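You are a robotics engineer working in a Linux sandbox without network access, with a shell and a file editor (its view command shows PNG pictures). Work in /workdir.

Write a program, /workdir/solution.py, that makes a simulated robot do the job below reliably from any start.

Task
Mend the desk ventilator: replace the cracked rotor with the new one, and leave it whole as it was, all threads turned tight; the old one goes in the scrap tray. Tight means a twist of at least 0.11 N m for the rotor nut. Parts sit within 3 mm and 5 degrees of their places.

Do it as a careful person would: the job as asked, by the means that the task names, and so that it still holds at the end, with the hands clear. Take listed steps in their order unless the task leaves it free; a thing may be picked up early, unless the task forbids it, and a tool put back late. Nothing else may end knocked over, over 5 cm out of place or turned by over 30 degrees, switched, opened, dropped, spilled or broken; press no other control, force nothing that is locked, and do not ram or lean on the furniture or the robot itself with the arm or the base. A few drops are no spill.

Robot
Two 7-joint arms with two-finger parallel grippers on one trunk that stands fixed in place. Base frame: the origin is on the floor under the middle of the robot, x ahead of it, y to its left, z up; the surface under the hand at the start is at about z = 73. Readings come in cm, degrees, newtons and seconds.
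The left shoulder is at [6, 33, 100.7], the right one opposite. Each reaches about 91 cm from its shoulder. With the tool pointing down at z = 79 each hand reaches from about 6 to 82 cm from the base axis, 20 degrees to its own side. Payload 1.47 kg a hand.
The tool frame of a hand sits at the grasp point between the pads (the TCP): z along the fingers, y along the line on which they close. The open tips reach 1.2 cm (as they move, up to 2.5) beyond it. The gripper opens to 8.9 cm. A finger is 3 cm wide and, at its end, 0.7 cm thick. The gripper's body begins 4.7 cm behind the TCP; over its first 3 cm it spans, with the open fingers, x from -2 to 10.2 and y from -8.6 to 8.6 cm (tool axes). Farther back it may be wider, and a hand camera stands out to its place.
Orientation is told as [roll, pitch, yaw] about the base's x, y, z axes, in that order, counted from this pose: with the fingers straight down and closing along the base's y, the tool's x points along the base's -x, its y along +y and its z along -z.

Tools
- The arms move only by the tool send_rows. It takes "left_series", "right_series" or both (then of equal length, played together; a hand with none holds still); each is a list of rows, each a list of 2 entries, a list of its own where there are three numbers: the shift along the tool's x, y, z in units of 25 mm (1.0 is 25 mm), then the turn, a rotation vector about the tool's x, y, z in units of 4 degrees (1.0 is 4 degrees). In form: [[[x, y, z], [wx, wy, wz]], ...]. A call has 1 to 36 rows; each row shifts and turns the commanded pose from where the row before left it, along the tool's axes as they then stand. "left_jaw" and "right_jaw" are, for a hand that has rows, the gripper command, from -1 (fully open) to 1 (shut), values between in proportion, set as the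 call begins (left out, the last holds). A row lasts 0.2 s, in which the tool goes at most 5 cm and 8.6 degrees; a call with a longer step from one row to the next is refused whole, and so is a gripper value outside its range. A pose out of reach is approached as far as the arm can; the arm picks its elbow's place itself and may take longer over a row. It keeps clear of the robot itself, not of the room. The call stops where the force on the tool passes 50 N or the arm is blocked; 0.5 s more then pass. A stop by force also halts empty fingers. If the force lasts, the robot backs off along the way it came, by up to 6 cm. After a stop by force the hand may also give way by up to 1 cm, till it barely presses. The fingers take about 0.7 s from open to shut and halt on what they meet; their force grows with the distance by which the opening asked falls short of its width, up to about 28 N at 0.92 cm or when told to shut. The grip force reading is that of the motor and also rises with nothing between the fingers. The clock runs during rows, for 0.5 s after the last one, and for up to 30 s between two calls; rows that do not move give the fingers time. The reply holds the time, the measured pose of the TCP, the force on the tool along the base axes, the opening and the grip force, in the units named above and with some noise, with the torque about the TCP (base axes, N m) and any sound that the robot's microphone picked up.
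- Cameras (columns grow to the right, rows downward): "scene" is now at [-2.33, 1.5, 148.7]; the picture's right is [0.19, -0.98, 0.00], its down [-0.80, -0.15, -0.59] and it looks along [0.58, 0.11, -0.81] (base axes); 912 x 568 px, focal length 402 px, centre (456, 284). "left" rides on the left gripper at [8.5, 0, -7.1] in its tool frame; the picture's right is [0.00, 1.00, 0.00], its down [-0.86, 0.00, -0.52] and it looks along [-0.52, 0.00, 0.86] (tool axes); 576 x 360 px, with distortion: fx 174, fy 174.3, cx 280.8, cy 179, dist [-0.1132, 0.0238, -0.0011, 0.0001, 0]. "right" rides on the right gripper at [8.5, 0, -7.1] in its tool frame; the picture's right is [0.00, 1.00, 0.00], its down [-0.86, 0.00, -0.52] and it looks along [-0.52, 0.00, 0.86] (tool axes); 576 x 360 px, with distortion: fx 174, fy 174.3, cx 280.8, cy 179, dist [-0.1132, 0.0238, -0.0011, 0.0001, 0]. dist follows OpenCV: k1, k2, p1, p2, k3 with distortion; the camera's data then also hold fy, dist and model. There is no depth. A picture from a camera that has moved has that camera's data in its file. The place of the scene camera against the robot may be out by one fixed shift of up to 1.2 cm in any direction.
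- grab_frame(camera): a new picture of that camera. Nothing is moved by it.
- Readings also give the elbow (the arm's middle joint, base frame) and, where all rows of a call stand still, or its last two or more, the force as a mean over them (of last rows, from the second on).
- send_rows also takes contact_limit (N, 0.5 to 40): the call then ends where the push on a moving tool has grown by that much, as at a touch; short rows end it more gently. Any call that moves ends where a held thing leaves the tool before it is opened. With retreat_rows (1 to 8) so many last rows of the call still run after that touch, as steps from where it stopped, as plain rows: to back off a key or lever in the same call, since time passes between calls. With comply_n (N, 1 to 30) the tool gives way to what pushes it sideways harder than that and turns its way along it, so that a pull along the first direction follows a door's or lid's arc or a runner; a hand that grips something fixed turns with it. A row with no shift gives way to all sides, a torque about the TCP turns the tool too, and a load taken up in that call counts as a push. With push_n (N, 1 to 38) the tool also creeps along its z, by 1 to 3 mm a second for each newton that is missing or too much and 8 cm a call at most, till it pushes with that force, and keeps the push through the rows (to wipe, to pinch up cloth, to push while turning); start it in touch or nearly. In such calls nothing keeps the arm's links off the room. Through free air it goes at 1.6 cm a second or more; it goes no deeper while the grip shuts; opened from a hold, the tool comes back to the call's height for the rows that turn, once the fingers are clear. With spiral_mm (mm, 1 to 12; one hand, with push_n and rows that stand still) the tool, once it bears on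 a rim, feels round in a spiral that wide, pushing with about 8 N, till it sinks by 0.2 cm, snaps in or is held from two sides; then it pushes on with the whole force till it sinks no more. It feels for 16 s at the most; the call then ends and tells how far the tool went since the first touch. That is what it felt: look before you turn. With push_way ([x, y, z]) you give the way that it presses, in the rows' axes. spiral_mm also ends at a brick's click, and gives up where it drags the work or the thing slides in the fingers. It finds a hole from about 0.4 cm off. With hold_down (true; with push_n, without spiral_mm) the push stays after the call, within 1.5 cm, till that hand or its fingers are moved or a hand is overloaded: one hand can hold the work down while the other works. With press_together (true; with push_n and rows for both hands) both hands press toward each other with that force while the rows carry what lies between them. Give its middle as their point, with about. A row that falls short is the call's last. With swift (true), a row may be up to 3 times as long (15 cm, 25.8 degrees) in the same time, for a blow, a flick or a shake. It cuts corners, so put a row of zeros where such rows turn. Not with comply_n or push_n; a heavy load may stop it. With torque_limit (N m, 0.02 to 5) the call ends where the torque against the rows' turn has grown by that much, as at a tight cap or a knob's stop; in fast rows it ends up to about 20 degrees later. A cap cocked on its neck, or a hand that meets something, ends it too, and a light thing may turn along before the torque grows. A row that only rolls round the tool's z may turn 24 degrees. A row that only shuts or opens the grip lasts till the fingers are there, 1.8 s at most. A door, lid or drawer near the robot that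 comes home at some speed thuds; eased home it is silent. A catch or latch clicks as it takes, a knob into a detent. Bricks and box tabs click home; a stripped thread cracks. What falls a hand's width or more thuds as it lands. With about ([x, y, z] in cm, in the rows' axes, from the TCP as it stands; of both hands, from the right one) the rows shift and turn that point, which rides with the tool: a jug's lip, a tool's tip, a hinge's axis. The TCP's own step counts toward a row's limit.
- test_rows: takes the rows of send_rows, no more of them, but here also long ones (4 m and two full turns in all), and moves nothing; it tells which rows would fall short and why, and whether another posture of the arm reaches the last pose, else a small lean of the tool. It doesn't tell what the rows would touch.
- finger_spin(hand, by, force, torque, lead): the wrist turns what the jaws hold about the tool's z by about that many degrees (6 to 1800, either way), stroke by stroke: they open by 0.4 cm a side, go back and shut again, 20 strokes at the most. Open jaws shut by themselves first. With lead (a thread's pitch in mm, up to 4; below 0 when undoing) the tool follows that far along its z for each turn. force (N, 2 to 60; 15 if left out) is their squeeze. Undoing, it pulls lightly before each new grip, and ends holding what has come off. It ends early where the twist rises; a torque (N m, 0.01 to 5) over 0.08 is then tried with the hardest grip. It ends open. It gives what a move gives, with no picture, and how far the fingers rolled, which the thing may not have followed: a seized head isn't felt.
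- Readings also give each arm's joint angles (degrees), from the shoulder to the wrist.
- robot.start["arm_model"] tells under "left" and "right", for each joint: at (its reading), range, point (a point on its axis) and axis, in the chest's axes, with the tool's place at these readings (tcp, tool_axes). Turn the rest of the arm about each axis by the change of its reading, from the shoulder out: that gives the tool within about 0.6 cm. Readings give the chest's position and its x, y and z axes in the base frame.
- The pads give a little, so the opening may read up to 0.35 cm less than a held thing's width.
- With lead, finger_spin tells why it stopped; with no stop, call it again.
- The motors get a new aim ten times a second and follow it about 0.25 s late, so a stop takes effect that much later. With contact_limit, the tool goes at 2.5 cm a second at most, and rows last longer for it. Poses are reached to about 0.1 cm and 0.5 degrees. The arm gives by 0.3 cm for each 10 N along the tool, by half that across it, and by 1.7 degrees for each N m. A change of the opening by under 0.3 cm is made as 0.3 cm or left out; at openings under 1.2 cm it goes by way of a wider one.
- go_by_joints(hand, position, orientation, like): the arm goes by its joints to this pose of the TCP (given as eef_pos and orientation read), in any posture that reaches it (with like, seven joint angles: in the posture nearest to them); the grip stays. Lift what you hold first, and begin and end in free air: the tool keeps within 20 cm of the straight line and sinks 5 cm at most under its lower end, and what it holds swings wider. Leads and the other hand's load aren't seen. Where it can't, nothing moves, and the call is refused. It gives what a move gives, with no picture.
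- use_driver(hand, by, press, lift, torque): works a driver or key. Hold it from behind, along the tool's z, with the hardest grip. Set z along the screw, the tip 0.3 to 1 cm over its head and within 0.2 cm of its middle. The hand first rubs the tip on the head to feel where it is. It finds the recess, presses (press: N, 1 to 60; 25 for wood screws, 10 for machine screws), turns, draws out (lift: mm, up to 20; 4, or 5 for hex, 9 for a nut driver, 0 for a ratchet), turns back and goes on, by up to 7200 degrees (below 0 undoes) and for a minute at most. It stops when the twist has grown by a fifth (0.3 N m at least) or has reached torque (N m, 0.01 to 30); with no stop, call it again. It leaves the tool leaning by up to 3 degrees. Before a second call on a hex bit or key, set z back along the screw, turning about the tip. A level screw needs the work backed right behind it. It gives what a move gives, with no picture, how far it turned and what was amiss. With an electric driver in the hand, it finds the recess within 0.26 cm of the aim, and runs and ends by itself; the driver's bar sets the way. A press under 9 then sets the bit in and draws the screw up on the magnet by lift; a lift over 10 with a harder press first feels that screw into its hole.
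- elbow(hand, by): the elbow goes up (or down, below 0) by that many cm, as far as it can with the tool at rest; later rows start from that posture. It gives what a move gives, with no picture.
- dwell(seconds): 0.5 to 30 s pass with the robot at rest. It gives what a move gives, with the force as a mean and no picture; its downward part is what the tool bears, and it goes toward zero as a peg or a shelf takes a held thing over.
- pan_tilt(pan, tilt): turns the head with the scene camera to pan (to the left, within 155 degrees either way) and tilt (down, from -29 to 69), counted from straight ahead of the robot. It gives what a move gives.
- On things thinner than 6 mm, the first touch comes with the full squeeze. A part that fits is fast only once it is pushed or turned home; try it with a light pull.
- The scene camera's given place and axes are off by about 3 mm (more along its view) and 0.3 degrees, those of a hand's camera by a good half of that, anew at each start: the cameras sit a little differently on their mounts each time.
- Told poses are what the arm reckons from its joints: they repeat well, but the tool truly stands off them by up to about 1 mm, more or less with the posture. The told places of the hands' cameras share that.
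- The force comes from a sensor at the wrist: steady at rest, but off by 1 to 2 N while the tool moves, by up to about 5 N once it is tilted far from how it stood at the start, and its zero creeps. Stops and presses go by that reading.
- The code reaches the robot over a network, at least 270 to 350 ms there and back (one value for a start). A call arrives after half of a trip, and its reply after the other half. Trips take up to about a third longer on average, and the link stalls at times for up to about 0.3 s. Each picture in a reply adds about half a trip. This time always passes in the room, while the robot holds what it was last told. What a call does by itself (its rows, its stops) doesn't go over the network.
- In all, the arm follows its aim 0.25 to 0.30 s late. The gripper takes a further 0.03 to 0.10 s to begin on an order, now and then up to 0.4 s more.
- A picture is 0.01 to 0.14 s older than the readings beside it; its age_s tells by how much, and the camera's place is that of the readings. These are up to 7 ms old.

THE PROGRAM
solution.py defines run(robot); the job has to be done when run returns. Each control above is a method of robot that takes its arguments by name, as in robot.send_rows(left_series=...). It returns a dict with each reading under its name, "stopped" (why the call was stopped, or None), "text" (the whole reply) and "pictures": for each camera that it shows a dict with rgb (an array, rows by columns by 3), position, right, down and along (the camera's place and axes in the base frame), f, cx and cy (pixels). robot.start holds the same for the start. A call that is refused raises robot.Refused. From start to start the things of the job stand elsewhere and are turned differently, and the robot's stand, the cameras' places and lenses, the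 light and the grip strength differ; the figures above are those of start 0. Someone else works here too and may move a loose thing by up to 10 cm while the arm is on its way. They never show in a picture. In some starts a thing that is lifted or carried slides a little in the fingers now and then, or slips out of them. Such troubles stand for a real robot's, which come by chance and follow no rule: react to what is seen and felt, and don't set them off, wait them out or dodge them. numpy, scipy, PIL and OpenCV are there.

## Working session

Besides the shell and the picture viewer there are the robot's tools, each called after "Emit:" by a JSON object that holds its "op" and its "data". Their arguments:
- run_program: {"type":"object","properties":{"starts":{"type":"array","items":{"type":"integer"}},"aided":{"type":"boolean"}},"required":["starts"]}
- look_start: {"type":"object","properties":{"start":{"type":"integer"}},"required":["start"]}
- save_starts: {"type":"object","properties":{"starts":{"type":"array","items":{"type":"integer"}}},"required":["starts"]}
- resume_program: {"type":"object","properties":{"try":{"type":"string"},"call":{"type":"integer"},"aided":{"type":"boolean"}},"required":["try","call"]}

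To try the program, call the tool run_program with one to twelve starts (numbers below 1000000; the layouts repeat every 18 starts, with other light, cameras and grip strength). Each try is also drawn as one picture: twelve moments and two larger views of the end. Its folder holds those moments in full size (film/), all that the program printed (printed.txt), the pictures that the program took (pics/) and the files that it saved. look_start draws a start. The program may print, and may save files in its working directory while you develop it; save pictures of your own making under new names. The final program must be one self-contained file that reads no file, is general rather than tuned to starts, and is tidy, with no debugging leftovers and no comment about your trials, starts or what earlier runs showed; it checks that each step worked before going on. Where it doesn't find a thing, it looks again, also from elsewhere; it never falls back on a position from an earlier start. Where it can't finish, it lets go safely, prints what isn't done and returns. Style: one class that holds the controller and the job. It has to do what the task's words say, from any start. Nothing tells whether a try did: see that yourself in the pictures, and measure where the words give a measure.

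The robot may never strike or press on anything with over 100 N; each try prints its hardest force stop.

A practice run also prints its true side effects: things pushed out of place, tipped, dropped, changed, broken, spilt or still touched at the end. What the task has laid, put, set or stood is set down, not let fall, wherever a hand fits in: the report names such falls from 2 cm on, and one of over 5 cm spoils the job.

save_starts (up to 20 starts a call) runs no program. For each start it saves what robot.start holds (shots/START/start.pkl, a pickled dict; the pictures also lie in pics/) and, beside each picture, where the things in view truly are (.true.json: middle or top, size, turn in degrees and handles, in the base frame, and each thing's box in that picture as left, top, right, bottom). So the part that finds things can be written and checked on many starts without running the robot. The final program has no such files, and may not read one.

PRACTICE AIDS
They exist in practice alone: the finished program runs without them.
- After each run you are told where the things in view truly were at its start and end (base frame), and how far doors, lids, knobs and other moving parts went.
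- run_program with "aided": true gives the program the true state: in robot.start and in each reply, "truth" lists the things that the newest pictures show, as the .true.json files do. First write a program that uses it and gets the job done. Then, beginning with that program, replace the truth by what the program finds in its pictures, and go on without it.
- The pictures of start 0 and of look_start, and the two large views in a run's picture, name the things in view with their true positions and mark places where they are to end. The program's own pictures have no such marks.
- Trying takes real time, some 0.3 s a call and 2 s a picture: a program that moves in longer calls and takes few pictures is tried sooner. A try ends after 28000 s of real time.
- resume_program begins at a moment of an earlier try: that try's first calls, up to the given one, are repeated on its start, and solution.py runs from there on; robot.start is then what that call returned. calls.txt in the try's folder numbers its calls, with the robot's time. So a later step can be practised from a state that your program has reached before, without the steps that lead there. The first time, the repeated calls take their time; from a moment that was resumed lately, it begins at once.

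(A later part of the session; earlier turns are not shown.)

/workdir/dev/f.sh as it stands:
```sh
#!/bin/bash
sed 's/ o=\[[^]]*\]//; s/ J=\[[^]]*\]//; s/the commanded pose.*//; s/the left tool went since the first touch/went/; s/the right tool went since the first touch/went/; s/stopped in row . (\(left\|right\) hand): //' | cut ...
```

Emit:
{"op": "run_program", "data": {"starts": [18,19,20,21,22,23,24,25,26,27,34,35]}}

```text
start 18: the program ran to its end; ended at 425 s after 174 calls; force stops 0; side effects: none; picture: runs/033_start18/film.png
truly, at the start (base frame, cm): new rotor middle [38.2, 9.9, 74.4], turned 17.0 degrees; front guard middle [59.0, -2.0, 87.9], turned -90.0 degrees; rotor nut middle [59.0, -2.0, 86.0], turned -90.0 degrees; guard clip middle [59.0, 8.8, 87.2], turned -90.0 degrees; guard clip middle [59.0, -12.8, 87.2], turned -90.0 degrees; cracked rotor middle [59.0, -2.6, 83.6], turned -90.0 degrees; scrap top [71.0, 25.2, 73.4], turned -70.0 degrees; herring can middle [53.7, -26.3, 77.8], turned -56.0 degrees; tomato paste can middle [53.7, -34.6, 77.8], turned -73.0 degrees; desk ventilator middle [59.0, -2.0, 80.1], turned -90.0 degrees; tomato paste can middle [62.0, -26.3, 77.8], turned -100.0 degrees; tomato paste can middle [62.0, -34.6, 77.8], turned -88.0 degrees; card tray middle [62.0, -30.5, 74.7], turned -90.0 degrees; herring can middle [70.3, -26.3, 77.8], turned -140.0 degrees; scrap tray middle [71.0, 25.2, 74.4], turned -70.0 degrees; herring can middle [70.3, -34.6, 77.8], turned -139.0 degrees
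truly, at the end (base frame, cm): new rotor middle [38.2, 9.9, 74.4], turned 17.0 degrees; front guard middle [49.2, -8.9, 82.6], turned -85.0 degrees; rotor nut middle [58.9, -1.9, 86.0], turned -89.0 degrees; guard clip middle [38.0, -4.6, 74.0], turned -120.0 degrees; guard clip middle [40.6, -26.7, 74.0], turned -87.0 degrees; cracked rotor middle [58.9, -2.6, 83.6], turned -89.0 degrees; scrap top [71.0, 25.2, 73.4], turned -70.0 degrees; tomato paste can middle [53.7, -34.6, 77.8], turned -73.0 degrees; herring can middle [53.7, -26.3, 77.8], turned -56.0 degrees; tomato paste can middle [62.0, -34.6, 77.8], turned -88.0 degrees; divider middle [64.0, -42.7, 78.2], turned -90.0 degrees; divider middle [64.0, -45.5, 78.2], turned -90.0 degrees; divider middle [64.0, -48.3, 78.2], turned -90.0 degrees; tomato paste can middle [62.0, -26.3, 77.8], turned -100.0 degrees; divider block middle [64.0, -45.5, 74.2], turned 0.0 degrees; card tray middle [62.0, -30.5, 74.7], turned -90.0 degrees
Setback in 'take the guard off': the guard is not in the fingers
Setback in 'take the guard off': the left hand met something on its way
Setback in 'take the guard off': the left hand met something on its way
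Setback in 'take the guard off': the left hand met something on its way
Setback in 'take the guard off': the left hand met something on its way
Not done: take the guard off; unscrew the nut; put the old rotor in the scrap tray; fit the new rotor; screw the nut on tight; fit the guard; fit the left clip; fit the right clip

start 19: the program ran to its end; ended at 1078 s after 339 calls; force stops 0; side effects: none; picture: runs/033_start19/film.png
truly, at the start (base frame, cm): new rotor middle [37.4, 9.7, 74.4], turned -137.0 degrees; front guard middle [59.0, -2.0, 87.9], turned -90.0 degrees; rotor nut middle [59.0, -2.0, 86.0], turned -90.0 degrees; guard clip middle [59.0, 8.8, 87.2], turned -90.0 degrees; guard clip middle [59.0, -12.8, 87.2], turned -90.0 degrees; cracked rotor middle [59.0, -2.6, 83.6], turned -90.0 degrees; scrap top [69.0, 25.3, 73.4], turned -92.0 degrees; herring can middle [53.7, -26.3, 77.8], turned -56.0 degrees; desk ventilator middle [59.0, -2.0, 80.1], turned -90.0 degrees; tomato paste can middle [53.7, -34.6, 77.8], turned -73.0 degrees; tomato paste can middle [62.0, -26.3, 77.8], turned -100.0 degrees
truly, at the end (base frame, cm): new rotor middle [58.5, -2.4, 83.6], turned -137.0 degrees; front guard middle [58.9, -2.1, 87.9], turned -89.0 degrees; rotor nut middle [59.0, -1.9, 86.1], turned -84.0 degrees; guard clip middle [59.0, 8.9, 87.2], turned -105.0 degrees; guard clip middle [59.0, -12.7, 87.2], turned -88.0 degrees; cracked rotor middle [69.5, 24.6, 74.8], turned -63.0 degrees; scrap top [69.0, 25.3, 73.4], turned -92.0 degrees; tomato paste can middle [53.7, -34.6, 77.8], turned -73.0 degrees; herring can middle [53.7, -26.3, 77.8], turned -56.0 degrees; tomato paste can middle [62.0, -34.6, 77.8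], turned -88.0 degrees; divider middle [64.0, -42.7, 78.2], turned -90.0 degrees; divider middle [64.0, -45.5, 78.2], turned -90.0 degrees; divider middle [64.0, -48.3, 78.2], turned -90.0 degrees; tomato paste can middle [62.0, -26.3, 77.8], turned -100.0 degrees; divider block middle [64.0, -45.5, 74.2], turned 0.0 degrees; card tray middle [62.0, -30.5, 74.7], turned -90.0 degrees
Done.

start 20: the program ran to its end; ended at 1124 s after 344 calls; force stops 0; side effects: none; picture: runs/033_start20/film.png
truly, at the start (base frame, cm): new rotor middle [48.3, 21.4, 74.4], turned 82.0 degrees; front guard middle [59.0, -2.0, 87.9], turned -90.0 degrees; rotor nut middle [59.0, -2.0, 86.0], turned -90.0 degrees; guard clip middle [59.0, 8.8, 87.2], turned -90.0 degrees; guard clip middle [59.0, -12.8, 87.2], turned -90.0 degrees; cracked rotor middle [59.0, -2.6, 83.6], turned -90.0 degrees; scrap top [71.6, 23.5, 73.4], turned -79.0 degrees; herring can middle [53.7, -26.3, 77.8], turned -56.0 degrees; tomato paste can middle [53.7, -34.6, 77.8], turned -73.0 degrees; tomato paste can middle [62.0, -26.3, 77.8], turned -100.0 degrees; desk ventilator middle [59.0, -2.0, 80.1], turned -90.0 degrees; tomato paste can middle [62.0, -34.6, 77.8], turned -88.0 degrees; card tray middle [62.0, -30.5, 74.7], turned -90.0 degrees; herring can middle [70.3, -26.3, 77.8], turned -140.0 degrees; herring can middle [70.3, -34.6, 77.8], turned -139.0 degrees; divider middle [64.0, -42.7, 78.2], turned -90.0 degrees
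truly, at the end (base frame, cm): new rotor middle [58.8, -1.3, 83.6], turned 81.0 degrees; front guard middle [58.8, -2.0, 87.9], turned -90.0 degrees; rotor nut middle [58.8, -1.9, 86.1], turned -86.0 degrees; guard clip middle [58.8, 8.9, 87.2], turned -105.0 degrees; guard clip middle [58.7, -12.7, 87.2], turned -90.0 degrees; cracked rotor middle [71.9, 23.0, 74.8], turned -65.0 degrees; scrap top [71.6, 23.5, 73.4], turned -79.0 degrees; tomato paste can middle [53.7, -34.6, 77.8], turned -73.0 degrees; herring can middle [53.7, -26.3, 77.8], turned -56.0 degrees; tomato paste can middle [62.0, -34.6, 77.8], turned -88.0 degrees; divider middle [64.0, -42.7, 78.2], turned -90.0 degrees; divider middle [64.0, -45.5, 78.2], turned -90.0 degrees; divider middle [64.0, -48.3, 78.2], turned -90.0 degrees; tomato paste can middle [62.0, -26.3, 77.8], turned -100.0 degrees; divider block middle [64.0, -45.5, 74.2], turned 0.0 degrees; card tray middle [62.0, -30.5, 74.7], turned -90.0 degrees
Setback in 'fit the guard': the guard is not in the fingers
Done.

start 21: the program ran to its end; ended at 1076 s after 334 calls; force stops 0; side effects: none; picture: runs/033_start21/film.png
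truly, at the start (base frame, cm): new rotor middle [52.4, 27.3, 74.4], turned 64.0 degrees; front guard middle [59.0, -2.0, 87.9], turned -90.0 degrees; rotor nut middle [59.0, -2.0, 86.0], turned -90.0 degrees; guard clip middle [59.0, 8.8, 87.2], turned -90.0 degrees; guard clip middle [59.0, -12.8, 87.2], turned -90.0 degrees; cracked rotor middle [59.0, -2.6, 83.6], turned -90.0 degrees; scrap top [79.3, 20.8, 73.4], turned -90.0 degrees; divider middle [64.0, -48.3, 78.2], turned -90.0 degrees; desk ventilator middle [59.0, -2.0, 80.1], turned -90.0 degrees; divider middle [64.0, -45.5, 78.2], turned -90.0 degrees; divider middle [64.0, -42.7, 78.2], turned -90.0 degrees; divider block middle [64.0, -45.5, 74.2], turned 0.0 degrees; tomato paste can middle [53.7, -34.6, 77.8], turned -73.0 degrees
truly, at the end (base frame, cm): new rotor middle [58.2, -1.6, 83.6], turned 122.0 degrees; front guard middle [58.5, -2.0, 87.9], turned -90.0 degrees; rotor nut middle [58.6, -2.1, 86.1], turned -87.0 degrees; guard clip middle [59.0, 8.7, 87.2], turned -106.0 degrees; guard clip middle [58.2, -12.8, 87.2], turned -90.0 degrees; cracked rotor middle [79.6, 20.0, 74.8], turned -67.0 degrees; scrap top [79.3, 20.8, 73.4], turned -90.0 degrees; tomato paste can middle [53.7, -34.6, 77.8], turned -73.0 degrees; herring can middle [53.7, -26.3, 77.8], turned -56.0 degrees; tomato paste can middle [62.0, -34.6, 77.8], turned -88.0 degrees; divider middle [64.0, -42.7, 78.2], turned -90.0 degrees; divider middle [64.0, -45.5, 78.2], turned -90.0 degrees; divider middle [64.0, -48.3, 78.2], turned -90.0 degrees; tomato paste can middle [62.0, -26.3, 77.8], turned -100.0 degrees; divider block middle [64.0, -45.5, 74.2], turned 0.0 degrees; card tray middle [62.0, -30.5, 74.7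], turned -90.0 degrees
Done.

start 22: the program ran to its end; ended at 1123 s after 356 calls; force stops 0; side effects: none; picture: runs/033_start22/film.png
truly, at the start (base frame, cm): new rotor middle [49.2, 34.8, 74.4], turned -109.0 degrees; front guard middle [59.0, 3.0, 87.9], turned -90.0 degrees; rotor nut middle [59.0, 3.0, 86.0], turned -90.0 degrees; guard clip middle [59.0, 13.8, 87.2], turned -90.0 degrees; guard clip middle [59.0, -7.8, 87.2], turned -90.0 degrees; cracked rotor middle [59.0, 2.4, 83.6], turned -90.0 degrees; scrap top [75.0, 29.5, 73.4], turned -77.0 degrees; herring can middle [53.7, -21.3, 77.8], turned -56.0 degrees; desk ventilator middle [59.0, 3.0, 80.1], turned -90.0 degrees; tomato paste can middle [53.7, -29.6, 77.8], turned -73.0 degrees; tomato paste can middle [62.0, -21.3, 77.8], turned -100.0 degrees
truly, at the end (base frame, cm): new rotor middle [58.6, 2.8, 83.6], turned -96.0 degrees; front guard middle [58.5, 3.5, 87.9], turned -92.0 degrees; rotor nut middle [58.7, 3.5, 86.1], turned -88.0 degrees; guard clip middle [59.4, 14.3, 87.2], turned -90.0 degrees; guard clip middle [57.9, -7.3, 87.2], turned -90.0 degrees; cracked rotor middle [75.6, 29.0, 74.8], turned -64.0 degrees; scrap top [75.0, 29.5, 73.4], turned -77.0 degrees; tomato paste can middle [53.7, -29.6, 77.8], turned -73.0 degrees; divider middle [64.0, -43.3, 78.2], turned -90.0 degrees; divider middle [64.0, -40.5, 78.2], turned -90.0 degrees; divider middle [64.0, -37.7, 78.2], turned -90.0 degrees; tomato paste can middle [62.0, -29.6, 77.8], turned -88.0 degrees; herring can middle [53.7, -21.3, 77.8], turned -56.0 degrees; desk ventilator middle [58.7, 3.5, 80.1], turned -94.0 degrees; divider block middle [64.0, -40.5, 74.2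], turned 0.0 degrees; tomato paste can middle [62.0, -21.3, 77.8], turned -100.0 degrees
Setback in 'fit the new rotor': the new rotor is not in the fingers
Done.

start 23: the program ran to its end; ended at 1078 s after 346 calls; force stops 0; side effects: none; picture: runs/033_start23/film.png
truly, at the start (base frame, cm): new rotor middle [45.0, 24.8, 74.4], turned 135.0 degrees; front guard middle [59.0, -2.0, 87.9], turned -90.0 degrees; rotor nut middle [59.0, -2.0, 86.0], turned -90.0 degrees; guard clip middle [59.0, 8.8, 87.2], turned -90.0 degrees; guard clip middle [59.0, -12.8, 87.2], turned -90.0 degrees; cracked rotor middle [59.0, -2.6, 83.6], turned -90.0 degrees; scrap top [70.4, 24.4, 73.4], turned -96.0 degrees; desk ventilator middle [59.0, -2.0, 80.1], turned -90.0 degrees; herring can middle [53.7, -26.4, 77.8], turned -56.0 degrees; tomato paste can middle [62.0, -26.3, 77.8], turned -100.0 degrees; tomato paste can middle [53.7, -34.7, 77.8], turned -73.0 degrees; tomato paste can middle [62.0, -34.7, 77.8], turned -88.0 degrees; herring can middle [70.3, -26.3, 77.8], turned -140.0 degrees; card tray middle [62.0, -30.5, 74.7], turned -90.0 degrees; herring can middle [70.3, -34.6, 77.8], turned -139.0 degrees
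truly, at the end (base frame, cm): new rotor middle [58.3, -2.0, 83.6], turned 179.0 degrees; front guard middle [58.8, -2.0, 87.9], turned -91.0 degrees; rotor nut middle [58.9, -1.9, 86.0], turned -92.0 degrees; guard clip middle [59.1, 8.9, 87.2], turned -74.0 degrees; guard clip middle [58.7, -12.7, 87.2], turned -90.0 degrees; cracked rotor middle [70.8, 23.9, 74.8], turned -64.0 degrees; scrap top [70.4, 24.4, 73.4], turned -96.0 degrees; tomato paste can middle [53.7, -34.7, 77.8], turned -73.0 degrees; herring can middle [53.7, -26.4, 77.8], turned -56.0 degrees; tomato paste can middle [62.0, -34.7, 77.8], turned -88.0 degrees; divider middle [64.0, -42.7, 78.2], turned -90.0 degrees; divider middle [64.0, -45.5, 78.2], turned -90.0 degrees; divider middle [64.0, -48.3, 78.2], turned -90.0 degrees; tomato paste can middle [62.0, -26.3, 77.8], turned -100.0 degrees; divider block middle [64.0, -45.5, 74.2], turned 0.0 degrees; card tray middle [62.0, -30.5, 74.7], turned -90.0 degrees
Done.

start 24: the program ran to its end; ended at 417 s after 174 calls; force stops 0; side effects: none; picture: runs/033_start24/film.png
truly, at the start (base frame, cm): new rotor middle [42.9, 29.5, 74.4], turned 46.0 degrees; front guard middle [64.0, 3.0, 87.9], turned -90.0 degrees; rotor nut middle [64.0, 3.0, 86.0], turned -90.0 degrees; guard clip middle [64.0, 13.8, 87.2], turned -90.0 degrees; guard clip middle [64.0, -7.8, 87.2], turned -90.0 degrees; cracked rotor middle [64.0, 2.4, 83.6], turned -90.0 degrees; scrap top [75.8, 31.8, 73.4], turned -89.0 degrees; herring can middle [58.7, -21.3, 77.8], turned -56.0 degrees; tomato paste can middle [58.7, -29.6, 77.8], turned -73.0 degrees; tomato paste can middle [67.0, -21.3, 77.8], turned -100.0 degrees;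 desk ventilator middle [64.0, 3.0, 80.1], turned -90.0 degrees
truly, at the end (base frame, cm): new rotor middle [42.9, 29.5, 74.4], turned 46.0 degrees; front guard middle [51.8, -3.7, 82.3], turned -84.0 degrees; rotor nut middle [63.9, 3.0, 86.0], turned -91.0 degrees; guard clip middle [43.1, 9.0, 74.0], turned -75.0 degrees; guard clip middle [45.0, -24.0, 74.0], turned -90.0 degrees; cracked rotor middle [63.9, 2.4, 83.6], turned -91.0 degrees; tomato paste can middle [58.7, -29.6, 77.8], turned -73.0 degrees; herring can middle [58.7, -21.3, 77.8], turned -56.0 degrees; divider middle [69.0, -43.3, 78.2], turned -90.0 degrees; divider middle [69.0, -40.5, 78.2], turned -90.0 degrees; tomato paste can middle [67.0, -29.6, 77.8], turned -88.0 degrees; divider middle [69.0, -37.7, 78.2], turned -90.0 degrees; desk ventilator middle [63.9, 3.0, 80.1], turned -91.0 degrees; divider block middle [69.0, -40.5, 74.2], turned 0.0 degrees; tomato paste can middle [67.0, -21.3, 77.8], turned -100.0 degrees; card tray middle [67.0, -25.5, 74.7], turned -90.0 degrees
Setback in 'take the guard off': the guard is not in the fingers
Setback in 'take the guard off': the left hand met something on its way
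Setback in 'take the guard off': the left hand met something on its way
Setback in 'take the guard off': the left hand met something on its way
Setback in 'take the guard off': the left hand met something on its way
Not done: take the guard off; unscrew the nut; put the old rotor in the scrap tray; fit the new rotor; screw the nut on tight; fit the guard; fit the left clip; fit the right clip

start 25: the program ran to its end; ended at 1096 s after 342 calls; force stops 0; side effects: none; picture: runs/033_start25/film.png
truly, at the start (base frame, cm): new rotor middle [41.8, 26.4, 74.4], turned 166.0 degrees; front guard middle [64.0, 8.0, 87.9], turned -90.0 degrees; rotor nut middle [64.0, 8.0, 86.0], turned -90.0 degrees; guard clip middle [64.0, 18.8, 87.2], turned -90.0 degrees; guard clip middle [64.0, -2.8, 87.2], turned -90.0 degrees; cracked rotor middle [64.0, 7.4, 83.6], turned -90.0 degrees; scrap top [79.8, 33.4, 73.4], turned -100.0 degrees; herring can middle [58.7, -16.4, 77.8], turned -56.0 degrees; tomato paste can middle [58.7, -24.7, 77.8], turned -73.0 degrees; desk ventilator middle [64.0, 8.0, 80.1], turned -90.0 degrees
truly, at the end (base frame, cm): new rotor middle [63.5, 8.2, 83.6], turned 165.0 degrees; front guard middle [64.0, 8.1, 87.9], turned -88.0 degrees; rotor nut middle [64.1, 8.1, 86.0], turned -62.0 degrees; guard clip middle [64.2, 18.9, 87.2], turned -75.0 degrees; guard clip middle [64.0, -2.7, 87.2], turned -90.0 degrees; cracked rotor middle [80.2, 32.9, 74.8], turned -66.0 degrees; scrap top [79.8, 33.4, 73.4], turned -100.0 degrees; tomato paste can middle [58.7, -24.7, 77.8], turned -73.0 degrees; desk ventilator middle [64.1, 8.1, 80.1], turned -90.0 degrees; divider middle [69.0, -38.3, 78.2], turned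 -90.0 degrees; divider middle [69.0, -35.5, 78.2], turned -90.0 degrees; divider middle [69.0, -32.7, 78.2], turned -90.0 degrees; tomato paste can middle [67.0, -24.7, 77.8], turned -88.0 degrees; divider block middle [69.0, -35.5, 74.2], turned 0.0 degrees; herring can middle [58.7, -16.4, 77.8], turned -56.0 degrees; tomato paste can middle [67.0, -16.3, 77.8], turned -100.0 degrees
Done.

start 26: the program ran to its end; ended at 1204 s after 396 calls; force stops 0; side effects: none; picture: runs/033_start26/film.png
truly, at the start (base frame, cm): new rotor middle [40.2, 23.8, 74.4], turned 19.0 degrees; front guard middle [59.0, -2.0, 87.9], turned -90.0 degrees; rotor nut middle [59.0, -2.0, 86.0], turned -90.0 degrees; guard clip middle [59.0, 8.8, 87.2], turned -90.0 degrees; guard clip middle [59.0, -12.8, 87.2], turned -90.0 degrees; cracked rotor middle [59.0, -2.6, 83.6], turned -90.0 degrees; scrap top [68.9, 28.1, 73.4], turned -97.0 degrees; desk ventilator middle [59.0, -2.0, 80.1], turned -90.0 degrees; scrap tray middle [68.9, 28.1, 74.4], turned -97.0 degrees; herring can middle [53.7, -26.4, 77.8], turned -56.0 degrees
truly, at the end (base frame, cm): new rotor middle [59.5, -2.0, 83.6], turned 18.0 degrees; front guard middle [58.9, -2.2, 87.9], turned 149.0 degrees; rotor nut middle [58.9, -2.2, 86.0], turned -90.0 degrees; guard clip middle [59.0, 8.6, 87.2], turned -120.0 degrees; guard clip middle [58.7, -13.0, 87.2], turned -90.0 degrees; cracked rotor middle [69.2, 27.5, 74.8], turned -62.0 degrees; scrap top [68.9, 28.1, 73.4], turned -97.0 degrees; tomato paste can middle [53.7, -34.7, 77.8], turned -73.0 degrees; herring can middle [53.7, -26.4, 77.8], turned -56.0 degrees; tomato paste can middle [62.0, -34.7, 77.8], turned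 -88.0 degrees; divider middle [64.0, -42.7, 78.2], turned -90.0 degrees; divider middle [64.0, -45.5, 78.2], turned -90.0 degrees; divider middle [64.0, -48.3, 78.2], turned -90.0 degrees; tomato paste can middle [62.0, -26.3, 77.8], turned -100.0 degrees; divider block middle [64.0, -45.5, 74.2], turned 0.0 degrees; card tray middle [62.0, -30.5, 74.7], turned -90.0 degrees
Setback in 'fit the guard': the guard is not in the fingers
Setback in 'fit the guard': the guard does not go onto its seat
Done.

start 27: the program ran to its end; ended at 1093 s after 339 calls; force stops 0; side effects: none; picture: runs/033_start27/film.png
truly, at the start (base frame, cm): new rotor middle [56.9, 29.5, 74.4], turned -8.0 degrees; front guard middle [59.0, -2.0, 87.9], turned -90.0 degrees; rotor nut middle [59.0, -2.0, 86.0], turned -90.0 degrees; guard clip middle [59.0, 8.8, 87.2], turned -90.0 degrees; guard clip middle [59.0, -12.8, 87.2], turned -90.0 degrees; cracked rotor middle [59.0, -2.6, 83.6], turned -90.0 degrees; scrap top [78.0, 23.6, 73.4], turned -88.0 degrees; herring can middle [53.7, -26.3, 77.8], turned -56.0 degrees; desk ventilator middle [59.0, -2.0, 80.1], turned -90.0 degrees
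truly, at the end (base frame, cm): new rotor middle [59.3, -1.4, 83.6], turned 67.0 degrees; front guard middle [58.9, -1.9, 87.9], turned -90.0 degrees; rotor nut middle [59.0, -1.9, 86.0], turned -89.0 degrees; guard clip middle [59.2, 8.9, 87.2], turned -91.0 degrees; guard clip middle [58.8, -12.7, 87.2], turned -90.0 degrees; cracked rotor middle [78.2, 23.1, 74.8], turned -65.0 degrees; scrap top [78.0, 23.6, 73.4], turned -88.0 degrees; tomato paste can middle [53.7, -34.6, 77.8], turned -73.0 degrees; herring can middle [53.7, -26.3, 77.8], turned -56.0 degrees; tomato paste can middle [62.0, -34.6, 77.8], turned -88.0 degrees; divider middle [64.0, -42.7, 78.2], turned -90.0 degrees; divider middle [64.0, -45.5, 78.2], turned -90.0 degrees; divider middle [64.0, -48.3, 78.2], turned -90.0 degrees; tomato paste can middle [62.0, -26.3, 77.8], turned -100.0 degrees; divider block middle [64.0, -45.5, 74.2], turned 0.0 degrees; card tray middle [62.0, -30.5, 74.7], turned -90.0 degrees
Done.

start 34: the program ran to its end; ended at 1416 s after 489 calls; force stops 0; side effects: none; picture: runs/033_start34/film.png
truly, at the start (base frame, cm): new rotor middle [38.7, 17.6, 74.4], turned 100.0 degrees; front guard middle [59.0, -2.0, 87.9], turned -90.0 degrees; rotor nut middle [59.0, -2.0, 86.0], turned -90.0 degrees; guard clip middle [59.0, 8.8, 87.2], turned -90.0 degrees; guard clip middle [59.0, -12.8, 87.2], turned -90.0 degrees; cracked rotor middle [59.0, -2.6, 83.6], turned -90.0 degrees; scrap top [74.3, 26.2, 73.4], turned -124.0 degrees; herring can middle [53.7, -26.3, 77.8], turned -56.0 degrees; desk ventilator middle [59.0, -2.0, 80.1], turned -90.0 degrees; tomato paste can middle [53.7, -34.6, 77.8], turned -73.0 degrees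; tomato paste can middle [62.0, -26.3, 77.8], turned -100.0 degrees
truly, at the end (base frame, cm): new rotor middle [58.6, -1.3, 83.6], turned 100.0 degrees; front guard middle [58.5, -1.9, 87.9], turned -90.0 degrees; rotor nut middle [58.7, -2.0, 86.0], turned -46.0 degrees; guard clip middle [58.8, 8.8, 87.2], turned -165.0 degrees; guard clip middle [58.5, -12.8, 87.2], turned 73.0 degrees; cracked rotor middle [74.8, 25.7, 74.8], turned -62.0 degrees; scrap top [74.3, 26.2, 73.4], turned -124.0 degrees; tomato paste can middle [53.7, -34.6, 77.8], turned -73.0 degrees; herring can middle [53.7, -26.3, 77.8], turned -56.0 degrees; tomato paste can middle [62.0, -34.6, 77.8], turned -88.0 degrees; divider middle [64.0, -42.7, 78.2], turned -90.0 degrees; divider middle [64.0, -45.5, 78.2], turned -90.0 degrees; divider middle [64.0, -48.3, 78.2], turned -90.0 degrees; tomato paste can middle [62.0, -26.3, 77.8], turned -100.0 degrees; divider block middle [64.0, -45.5, 74.2], turned 0.0 degrees; card tray middle [62.0, -30.5, 74.7], turned -90.0 degrees
Setback in 'fit the right clip': the right clip is not in the fingers
Setback in 'fit the right clip': the right clip is not in the fingers
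Done.

start 35: the program ran to its end; ended at 1056 s after 334 calls; force stops 0; side effects: none; picture: runs/033_start35/film.png
truly, at the start (base frame, cm): new rotor middle [50.9, 24.4, 74.4], turned -18.0 degrees; front guard middle [59.0, -2.0, 87.9], turned -90.0 degrees; rotor nut middle [59.0, -2.0, 86.0], turned -90.0 degrees; guard clip middle [59.0, 8.8, 87.2], turned -90.0 degrees; guard clip middle [59.0, -12.8, 87.2], turned -90.0 degrees; cracked rotor middle [59.0, -2.6, 83.6], turned -90.0 degrees; scrap top [81.6, 20.7, 73.4], turned -90.0 degrees; herring can middle [53.7, -26.4, 77.8], turned -56.0 degrees; desk ventilator middle [59.0, -2.0, 80.1], turned -90.0 degrees; tomato paste can middle [53.7, -34.7, 77.8], turned -73.0 degrees; tomato paste can middle [62.0, -26.3, 77.8], turned -100.0 degrees
truly, at the end (base frame, cm): new rotor middle [59.4, -1.8, 83.6], turned 12.0 degrees; front guard middle [58.8, -2.0, 87.9], turned -90.0 degrees; rotor nut middle [58.8, -2.0, 86.1], turned -85.0 degrees; guard clip middle [58.7, 8.8, 87.2], turned -89.0 degrees; guard clip middle [58.9, -12.8, 87.2], turned -89.0 degrees; cracked rotor middle [82.0, 20.0, 74.8], turned -65.0 degrees; scrap top [81.6, 20.7, 73.4], turned -90.0 degrees; tomato paste can middle [53.7, -34.7, 77.8], turned -73.0 degrees; herring can middle [53.7, -26.4, 77.8], turned -56.0 degrees; tomato paste can middle [62.0, -34.7, 77.8], turned -88.0 degrees; divider middle [64.0, -42.7, 78.2], turned -90.0 degrees; divider middle [64.0, -45.5, 78.2], turned -90.0 degrees; divider middle [64.0, -48.3, 78.2], turned -90.0 degrees; tomato paste can middle [62.0, -26.3, 77.8], turned -100.0 degrees; divider block middle [64.0, -45.5, 74.2], turned 0.0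 degrees; card tray middle [62.0, -30.5, 74.7], turned -90.0 degrees
Done.
```

```bash
cd /workdir; for s in 19 20 21 22 23 25 26 27 34 35; do echo -n "$s: "; grep "fit_nut>spin l" runs/033_start$s/log.txt | sed 's/.*p=/p=/; s/ o=.*\[.fingers/ /; s/,.stopped.*//' | tr '\n' ' '; grep "tighten_nut l" runs/033_start$s/log.txt | sed 's/.*Tz=//; s/ gap.*//' | tr '\n' ' '; echo; done; for s in 18 24 20 22 26 34; do echo == $s; grep -B3 "^Setback" runs/033_start$s/log.txt | dev/f.sh 200 | head -14; done
```

```text
19: p=4.49 J=[5,44,42,78,-31,69,-160] ['fingers rolled: 1200.0','strokes: 7'] p=4.49 J=[6,43,40,79,-29,67,-162] ['fingers rolled: 900.0','strokes: 6'] p=4.49 J=[29,36,6,81,-4,62,19] ['fingers rolled: 40.0','strokes: 2' -0.01 0.09 0.11 0.13 0.15 0.18 
20: p=4.52 J=[5,44,42,79,-30,69,-161] ['fingers rolled: 1200.0','strokes: 7'] p=4.52 J=[5,43,40,80,-28,68,-162] ['fingers rolled: 900.0','strokes: 6'] p=4.52 J=[29,36,6,80,-3,64,22] ['fingers rolled: 32.0','strokes: 2' 0.02 0.12 0.15 0.17 0.21 
21: p=4.52 J=[4,44,43,79,-30,68,-161] ['fingers rolled: 1200.0','strokes: 7'] p=4.48 J=[6,43,40,79,-29,68,-162] ['fingers rolled: 900.0','strokes: 6'] p=4.48 J=[29,36,6,80,-4,63,21] ['fingers rolled: 41.0','strokes: 2' 0.05 0.14 0.15 0.18 0.21 0.25 
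22: p=4.51 J=[-3,38,43,88,-29,65,-164] ['fingers rolled: 1200.0','strokes: 7'] p=4.49 J=[-2,38,41,88,-27,65,-166] ['fingers rolled: 900.0','strokes: 6'] p=4.49 J=[24,31,7,89,-6,60,17] ['fingers rolled: 41.0','strokes: 2' 0.01 0.14 0.16 0.18 0.19 
23: p=4.52 J=[5,44,42,78,-30,70,-161] ['fingers rolled: 1200.0','strokes: 7'] p=4.52 J=[6,43,40,79,-29,68,-161] ['fingers rolled: 900.0','strokes: 6'] p=4.49 J=[30,37,5,79,-4,64,23] ['fingers rolled: 41.0','strokes: 2' 0.01 0.12 0.16 0.17 0.16 0.08 0.26 
25: p=4.53 J=[-4,43,39,79,-28,68,-162] ['fingers rolled: 1190.0','strokes: 7'] p=4.53 J=[-3,42,38,80,-26,67,-163] ['fingers rolled: 900.0','strokes: 6'] p=4.53 J=[20,36,4,81,-2,63,12] ['fingers rolled: 40.0','strokes: 2' -0.01 0.11 0.13 0.15 0.16 0.15 0.17 
26: p=4.53 J=[5,44,42,79,-31,68,-160] ['fingers rolled: 1200.0','strokes: 7'] p=4.53 J=[6,43,40,80,-29,67,-161] ['fingers rolled: 900.0','strokes: 6'] p=4.53 J=[30,36,5,81,-4,62,24] ['fingers rolled: 41.0','strokes: 2' -0.01 0.09 0.1 0.15 0.15 0.14 0.19 
27: p=4.49 J=[5,44,42,78,-31,68,-160] ['fingers rolled: 1200.0','strokes: 7'] p=4.49 J=[6,44,41,78,-28,68,-162] ['fingers rolled: 900.0','strokes: 6'] p=4.49 J=[29,37,6,80,-3,63,20] ['fingers rolled: 40.0','strokes: 2' 0.0 0.11 0.11 0.16 0.17 0.17 0.27 
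34: p=4.44 J=[4,44,43,80,-31,68,-160] ['fingers rolled: 1200.0','strokes: 7'] p=4.44 J=[6,43,40,80,-28,68,-161] ['fingers rolled: 900.0','strokes: 6'] p=4.44 J=[30,36,5,81,-3,63,24] ['fingers rolled: 31.0','strokes: 2' 0.02 0.1 0.07 0.12 0.15 0.12 0.17 0.2 
35: p=4.49 J=[5,44,42,79,-31,69,-160] ['fingers rolled: 1200.0','strokes: 7'] p=4.49 J=[6,43,40,80,-29,67,-161] ['fingers rolled: 900.0','strokes: 6'] p=4.49 J=[29,36,6,81,-4,63,20] ['fingers rolled: 41.0','strokes: 2' 0.0 0.12 0.13 0.16 0.15 0.18 
== 18
#108 254.2 take_guard_off>take>rise>shift l  p=[58.77,-1.81,94.88] F=[-0.1,-0.1,-0.7] Tz=0.01 gap=4.11 
#109 PIC 16 scene take_guard_off>put_aside>park>free_place>scene
#110 256.9 take_guard_off>put_aside>park>travel l  p=[45.6,-8.98,95.01] F=[-0.6,-0.4,-0.4] Tz=0.01 gap=0.0 ['the held thing left the tool; 
Setback in 'take the guard off': the guard is not in the fingers
--
#120 283.0 take_guard_off>put_aside>pick_up>find_loose>examine>sight>measure>travel>swing l  p=[44.01,22.0,104.0] F=[0.0,-0.1,-0.1] Tz=0.0 gap=5.99 
#121 286.7 take_guard_off>put_aside>pick_up>find_loose>examine>sight>measure>travel l  p=[52.41,-10.84,96.99] F=[0.1,0.1,0.2] Tz=0.01 gap=5.99 
#122 291.2 take_guard_off>put_aside>pick_up>find_loose>examine>sight>measure>approach l  p=[52.3,-11.22,89.32] F=[0.1,-0.9,0.6] Tz=-0.01 gap=5.99 ['TOUCH']
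Setback in 'take the guard off': the left hand met something on its way
--
#136 324.4 take_guard_off>put_aside>pick_up>find_loose>examine>sight>measure>travel>swing l  p=[44.03,22.0,103.99] F=[-0.1,0.2,0.1] Tz=0.01 gap=5.99 
#137 328.1 take_guard_off>put_aside>pick_up>find_loose>examine>sight>measure>travel l  p=[52.3,-11.22,97.01] F=[0.1,-0.2,0.3] Tz=0.01 gap=5.99 
#138 332.9 take_guard_off>put_aside>pick_up>find_loose>examine>sight>measure>approach l  p=[52.27,-11.55,89.19] F=[-0.3,-0.3,0.8] Tz=0.02 gap=5.77 ['TOUCH']
Setback in 'take the guard off': the left hand met something on its way
== 24
#108 253.5 take_guard_off>take>rise>shift l  p=[63.8,3.12,94.85] F=[-0.1,-0.1,-1.0] Tz=0.0 gap=4.12 
#109 PIC 16 scene take_guard_off>put_aside>park>free_place>scene
#110 256.1 take_guard_off>put_aside>park>travel l  p=[53.5,-2.16,95.07] F=[-0.2,0.0,-0.3] Tz=-0.01 gap=0.0 ['the held thing left the tool; 
Setback in 'take the guard off': the guard is not in the fingers
--
#120 279.1 take_guard_off>put_aside>pick_up>find_loose>examine>sight>measure>travel>swing l  p=[43.99,21.98,104.02] F=[0.0,-0.3,-0.1] Tz=-0.01 gap=5.99 
#121 282.8 take_guard_off>put_aside>pick_up>find_loose>examine>sight>measure>travel l  p=[55.67,-5.59,96.9] F=[0.0,-0.2,-0.3] Tz=-0.01 gap=5.99 
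#122 287.2 take_guard_off>put_aside>pick_up>find_loose>examine>sight>measure>approach l  p=[55.82,-5.74,89.74] F=[-0.5,-0.4,1.2] Tz=0.01 gap=5.99 ['TOUCH']
Setback in 'take the guard off': the left hand met something on its way
--
#136 320.1 take_guard_off>put_aside>pick_up>find_loose>examine>sight>measure>travel>swing l  p=[44.0,22.0,104.0] F=[-0.3,-0.2,-0.2] Tz=-0.01 gap=5.99 
#137 323.6 take_guard_off>put_aside>pick_up>find_loose>examine>sight>measure>travel l  p=[55.63,-5.83,97.12] F=[-0.2,-0.5,0.3] Tz=0.01 gap=5.99 
#138 328.1 take_guard_off>put_aside>pick_up>find_loose>examine>sight>measure>approach l  p=[55.63,-5.88,89.54] F=[-1.3,-0.8,1.4] Tz=0.03 gap=6.05 ['TOUCH']
Setback in 'take the guard off': the left hand met something on its way
== 20
#240 880.2 fit_guard>pick_up>grip>settle>approach l  p=[34.92,-13.94,81.8] F=[0.0,0.2,0.6] Tz=0.03 gap=6.04 
#241 882.4 fit_guard>pick_up>grip l  p=[34.96,-13.93,79.28] F=[0.3,0.5,0.1] Tz=0.03 gap=6.04 
#242 883.8 fit_guard>pick_up>grip>jaw l  p=[34.89,-13.94,79.3] F=[0.1,0.6,0.3] Tz=0.03 gap=0.0 
Setback in 'fit the guard': the guard is not in the fingers
== 22
#181 589.2 fit_new_rotor>pick_up>grip>settle>approach l  p=[49.54,35.42,79.73] F=[0.2,0.1,0.5] Tz=0.02 gap=5.39 
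#182 591.3 fit_new_rotor>pick_up>grip l  p=[49.44,35.4,77.17] F=[0.2,0.1,0.5] Tz=0.01 gap=5.39 
#183 592.8 fit_new_rotor>pick_up>grip>jaw l  p=[49.46,35.4,77.22] F=[0.2,0.1,0.5] Tz=0.01 gap=0.0 
Setback in 'fit the new rotor': the new rotor is not in the fingers
== 26
#249 853.2 fit_guard>pick_up>grip>settle l  p=[34.88,-14.16,81.75] F=[0.1,0.0,0.3] Tz=0.0 gap=5.96 
#250 855.2 fit_guard>pick_up>grip l  p=[34.83,-14.11,79.29] F=[0.4,-0.1,-0.1] Tz=0.0 gap=5.96 
#251 856.9 fit_guard>pick_up>grip>jaw l  p=[34.83,-14.1,79.29] F=[0.2,-0.1,0.1] Tz=0.0 gap=0.0 
Setback in 'fit the guard': the guard is not in the fingers
--
#278 935.1 fit_guard>insert>ease>press l {'push_n': 1} p=[58.63,-1.16,92.74] F=[0.8,0.4,-0.4] Tz=-0.02 gap=4.07 
#279 946.4 fit_guard>insert l {'push_n': 5,'spiral_mm': 3} p=[58.56,-0.64,92.45] F=[1.7,0.2,-0.3] Tz=-0.02 gap=4.07 ['went: [-0.14,0.52,-0.22]','it sank and bears again,or is held from two sides; 
#280 950.2 fit_guard>insert>ease>press l {'push_n': 1} p=[58.59,-0.69,92.47] F=[0.4,-0.1,0.7] Tz=0.01 gap=4.07 
Setback in 'fit the guard': the guard does not go onto its seat
== 34
#321 1022.8 fit_clip>pick_up>grip r  p=[40.58,-27.0,76.16] F=[0.6,-0.7,-0.7] Tz=0.0 gap=4.2 
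#322 1024.3 fit_clip>pick_up>grip>jaw r  p=[40.51,-27.01,76.06] F=[0.2,-0.6,-0.6] Tz=0.0 gap=2.16 
#323 1027.3 fit_clip>pick_up>take>rise>shift r  p=[40.54,-27.12,94.99] F=[0.5,-0.5,-0.6] Tz=-0.01 gap=0.0 ['heard: thud','stopped in row 10 (right hand): the held thing left the tool; 
Setback in 'fit the right clip': the right clip is not in the fingers
--
#371 1143.8 fit_clip>pick_up>move_tumbled>tip>take>rise>shift r  p=[39.99,-23.47,95.07] F=[0.5,-0.7,-0.6] Tz=0.01 gap=3.29 
#372 1147.1 fit_clip>pick_up>move_tumbled>tip>travel r  p=[38.88,-21.3,95.06] F=[0.5,-0.7,-0.8] Tz=-0.04 gap=3.29 
#373 1149.2 fit_clip>pick_up>move_tumbled>tip>set_down r  p=[38.86,-21.36,84.3] F=[0.4,-0.6,-0.5] Tz=-0.04 gap=0.0 ['heard: thud','the held thing left the tool; 
Setback in 'fit the right clip': the right clip is not in the fingers
```

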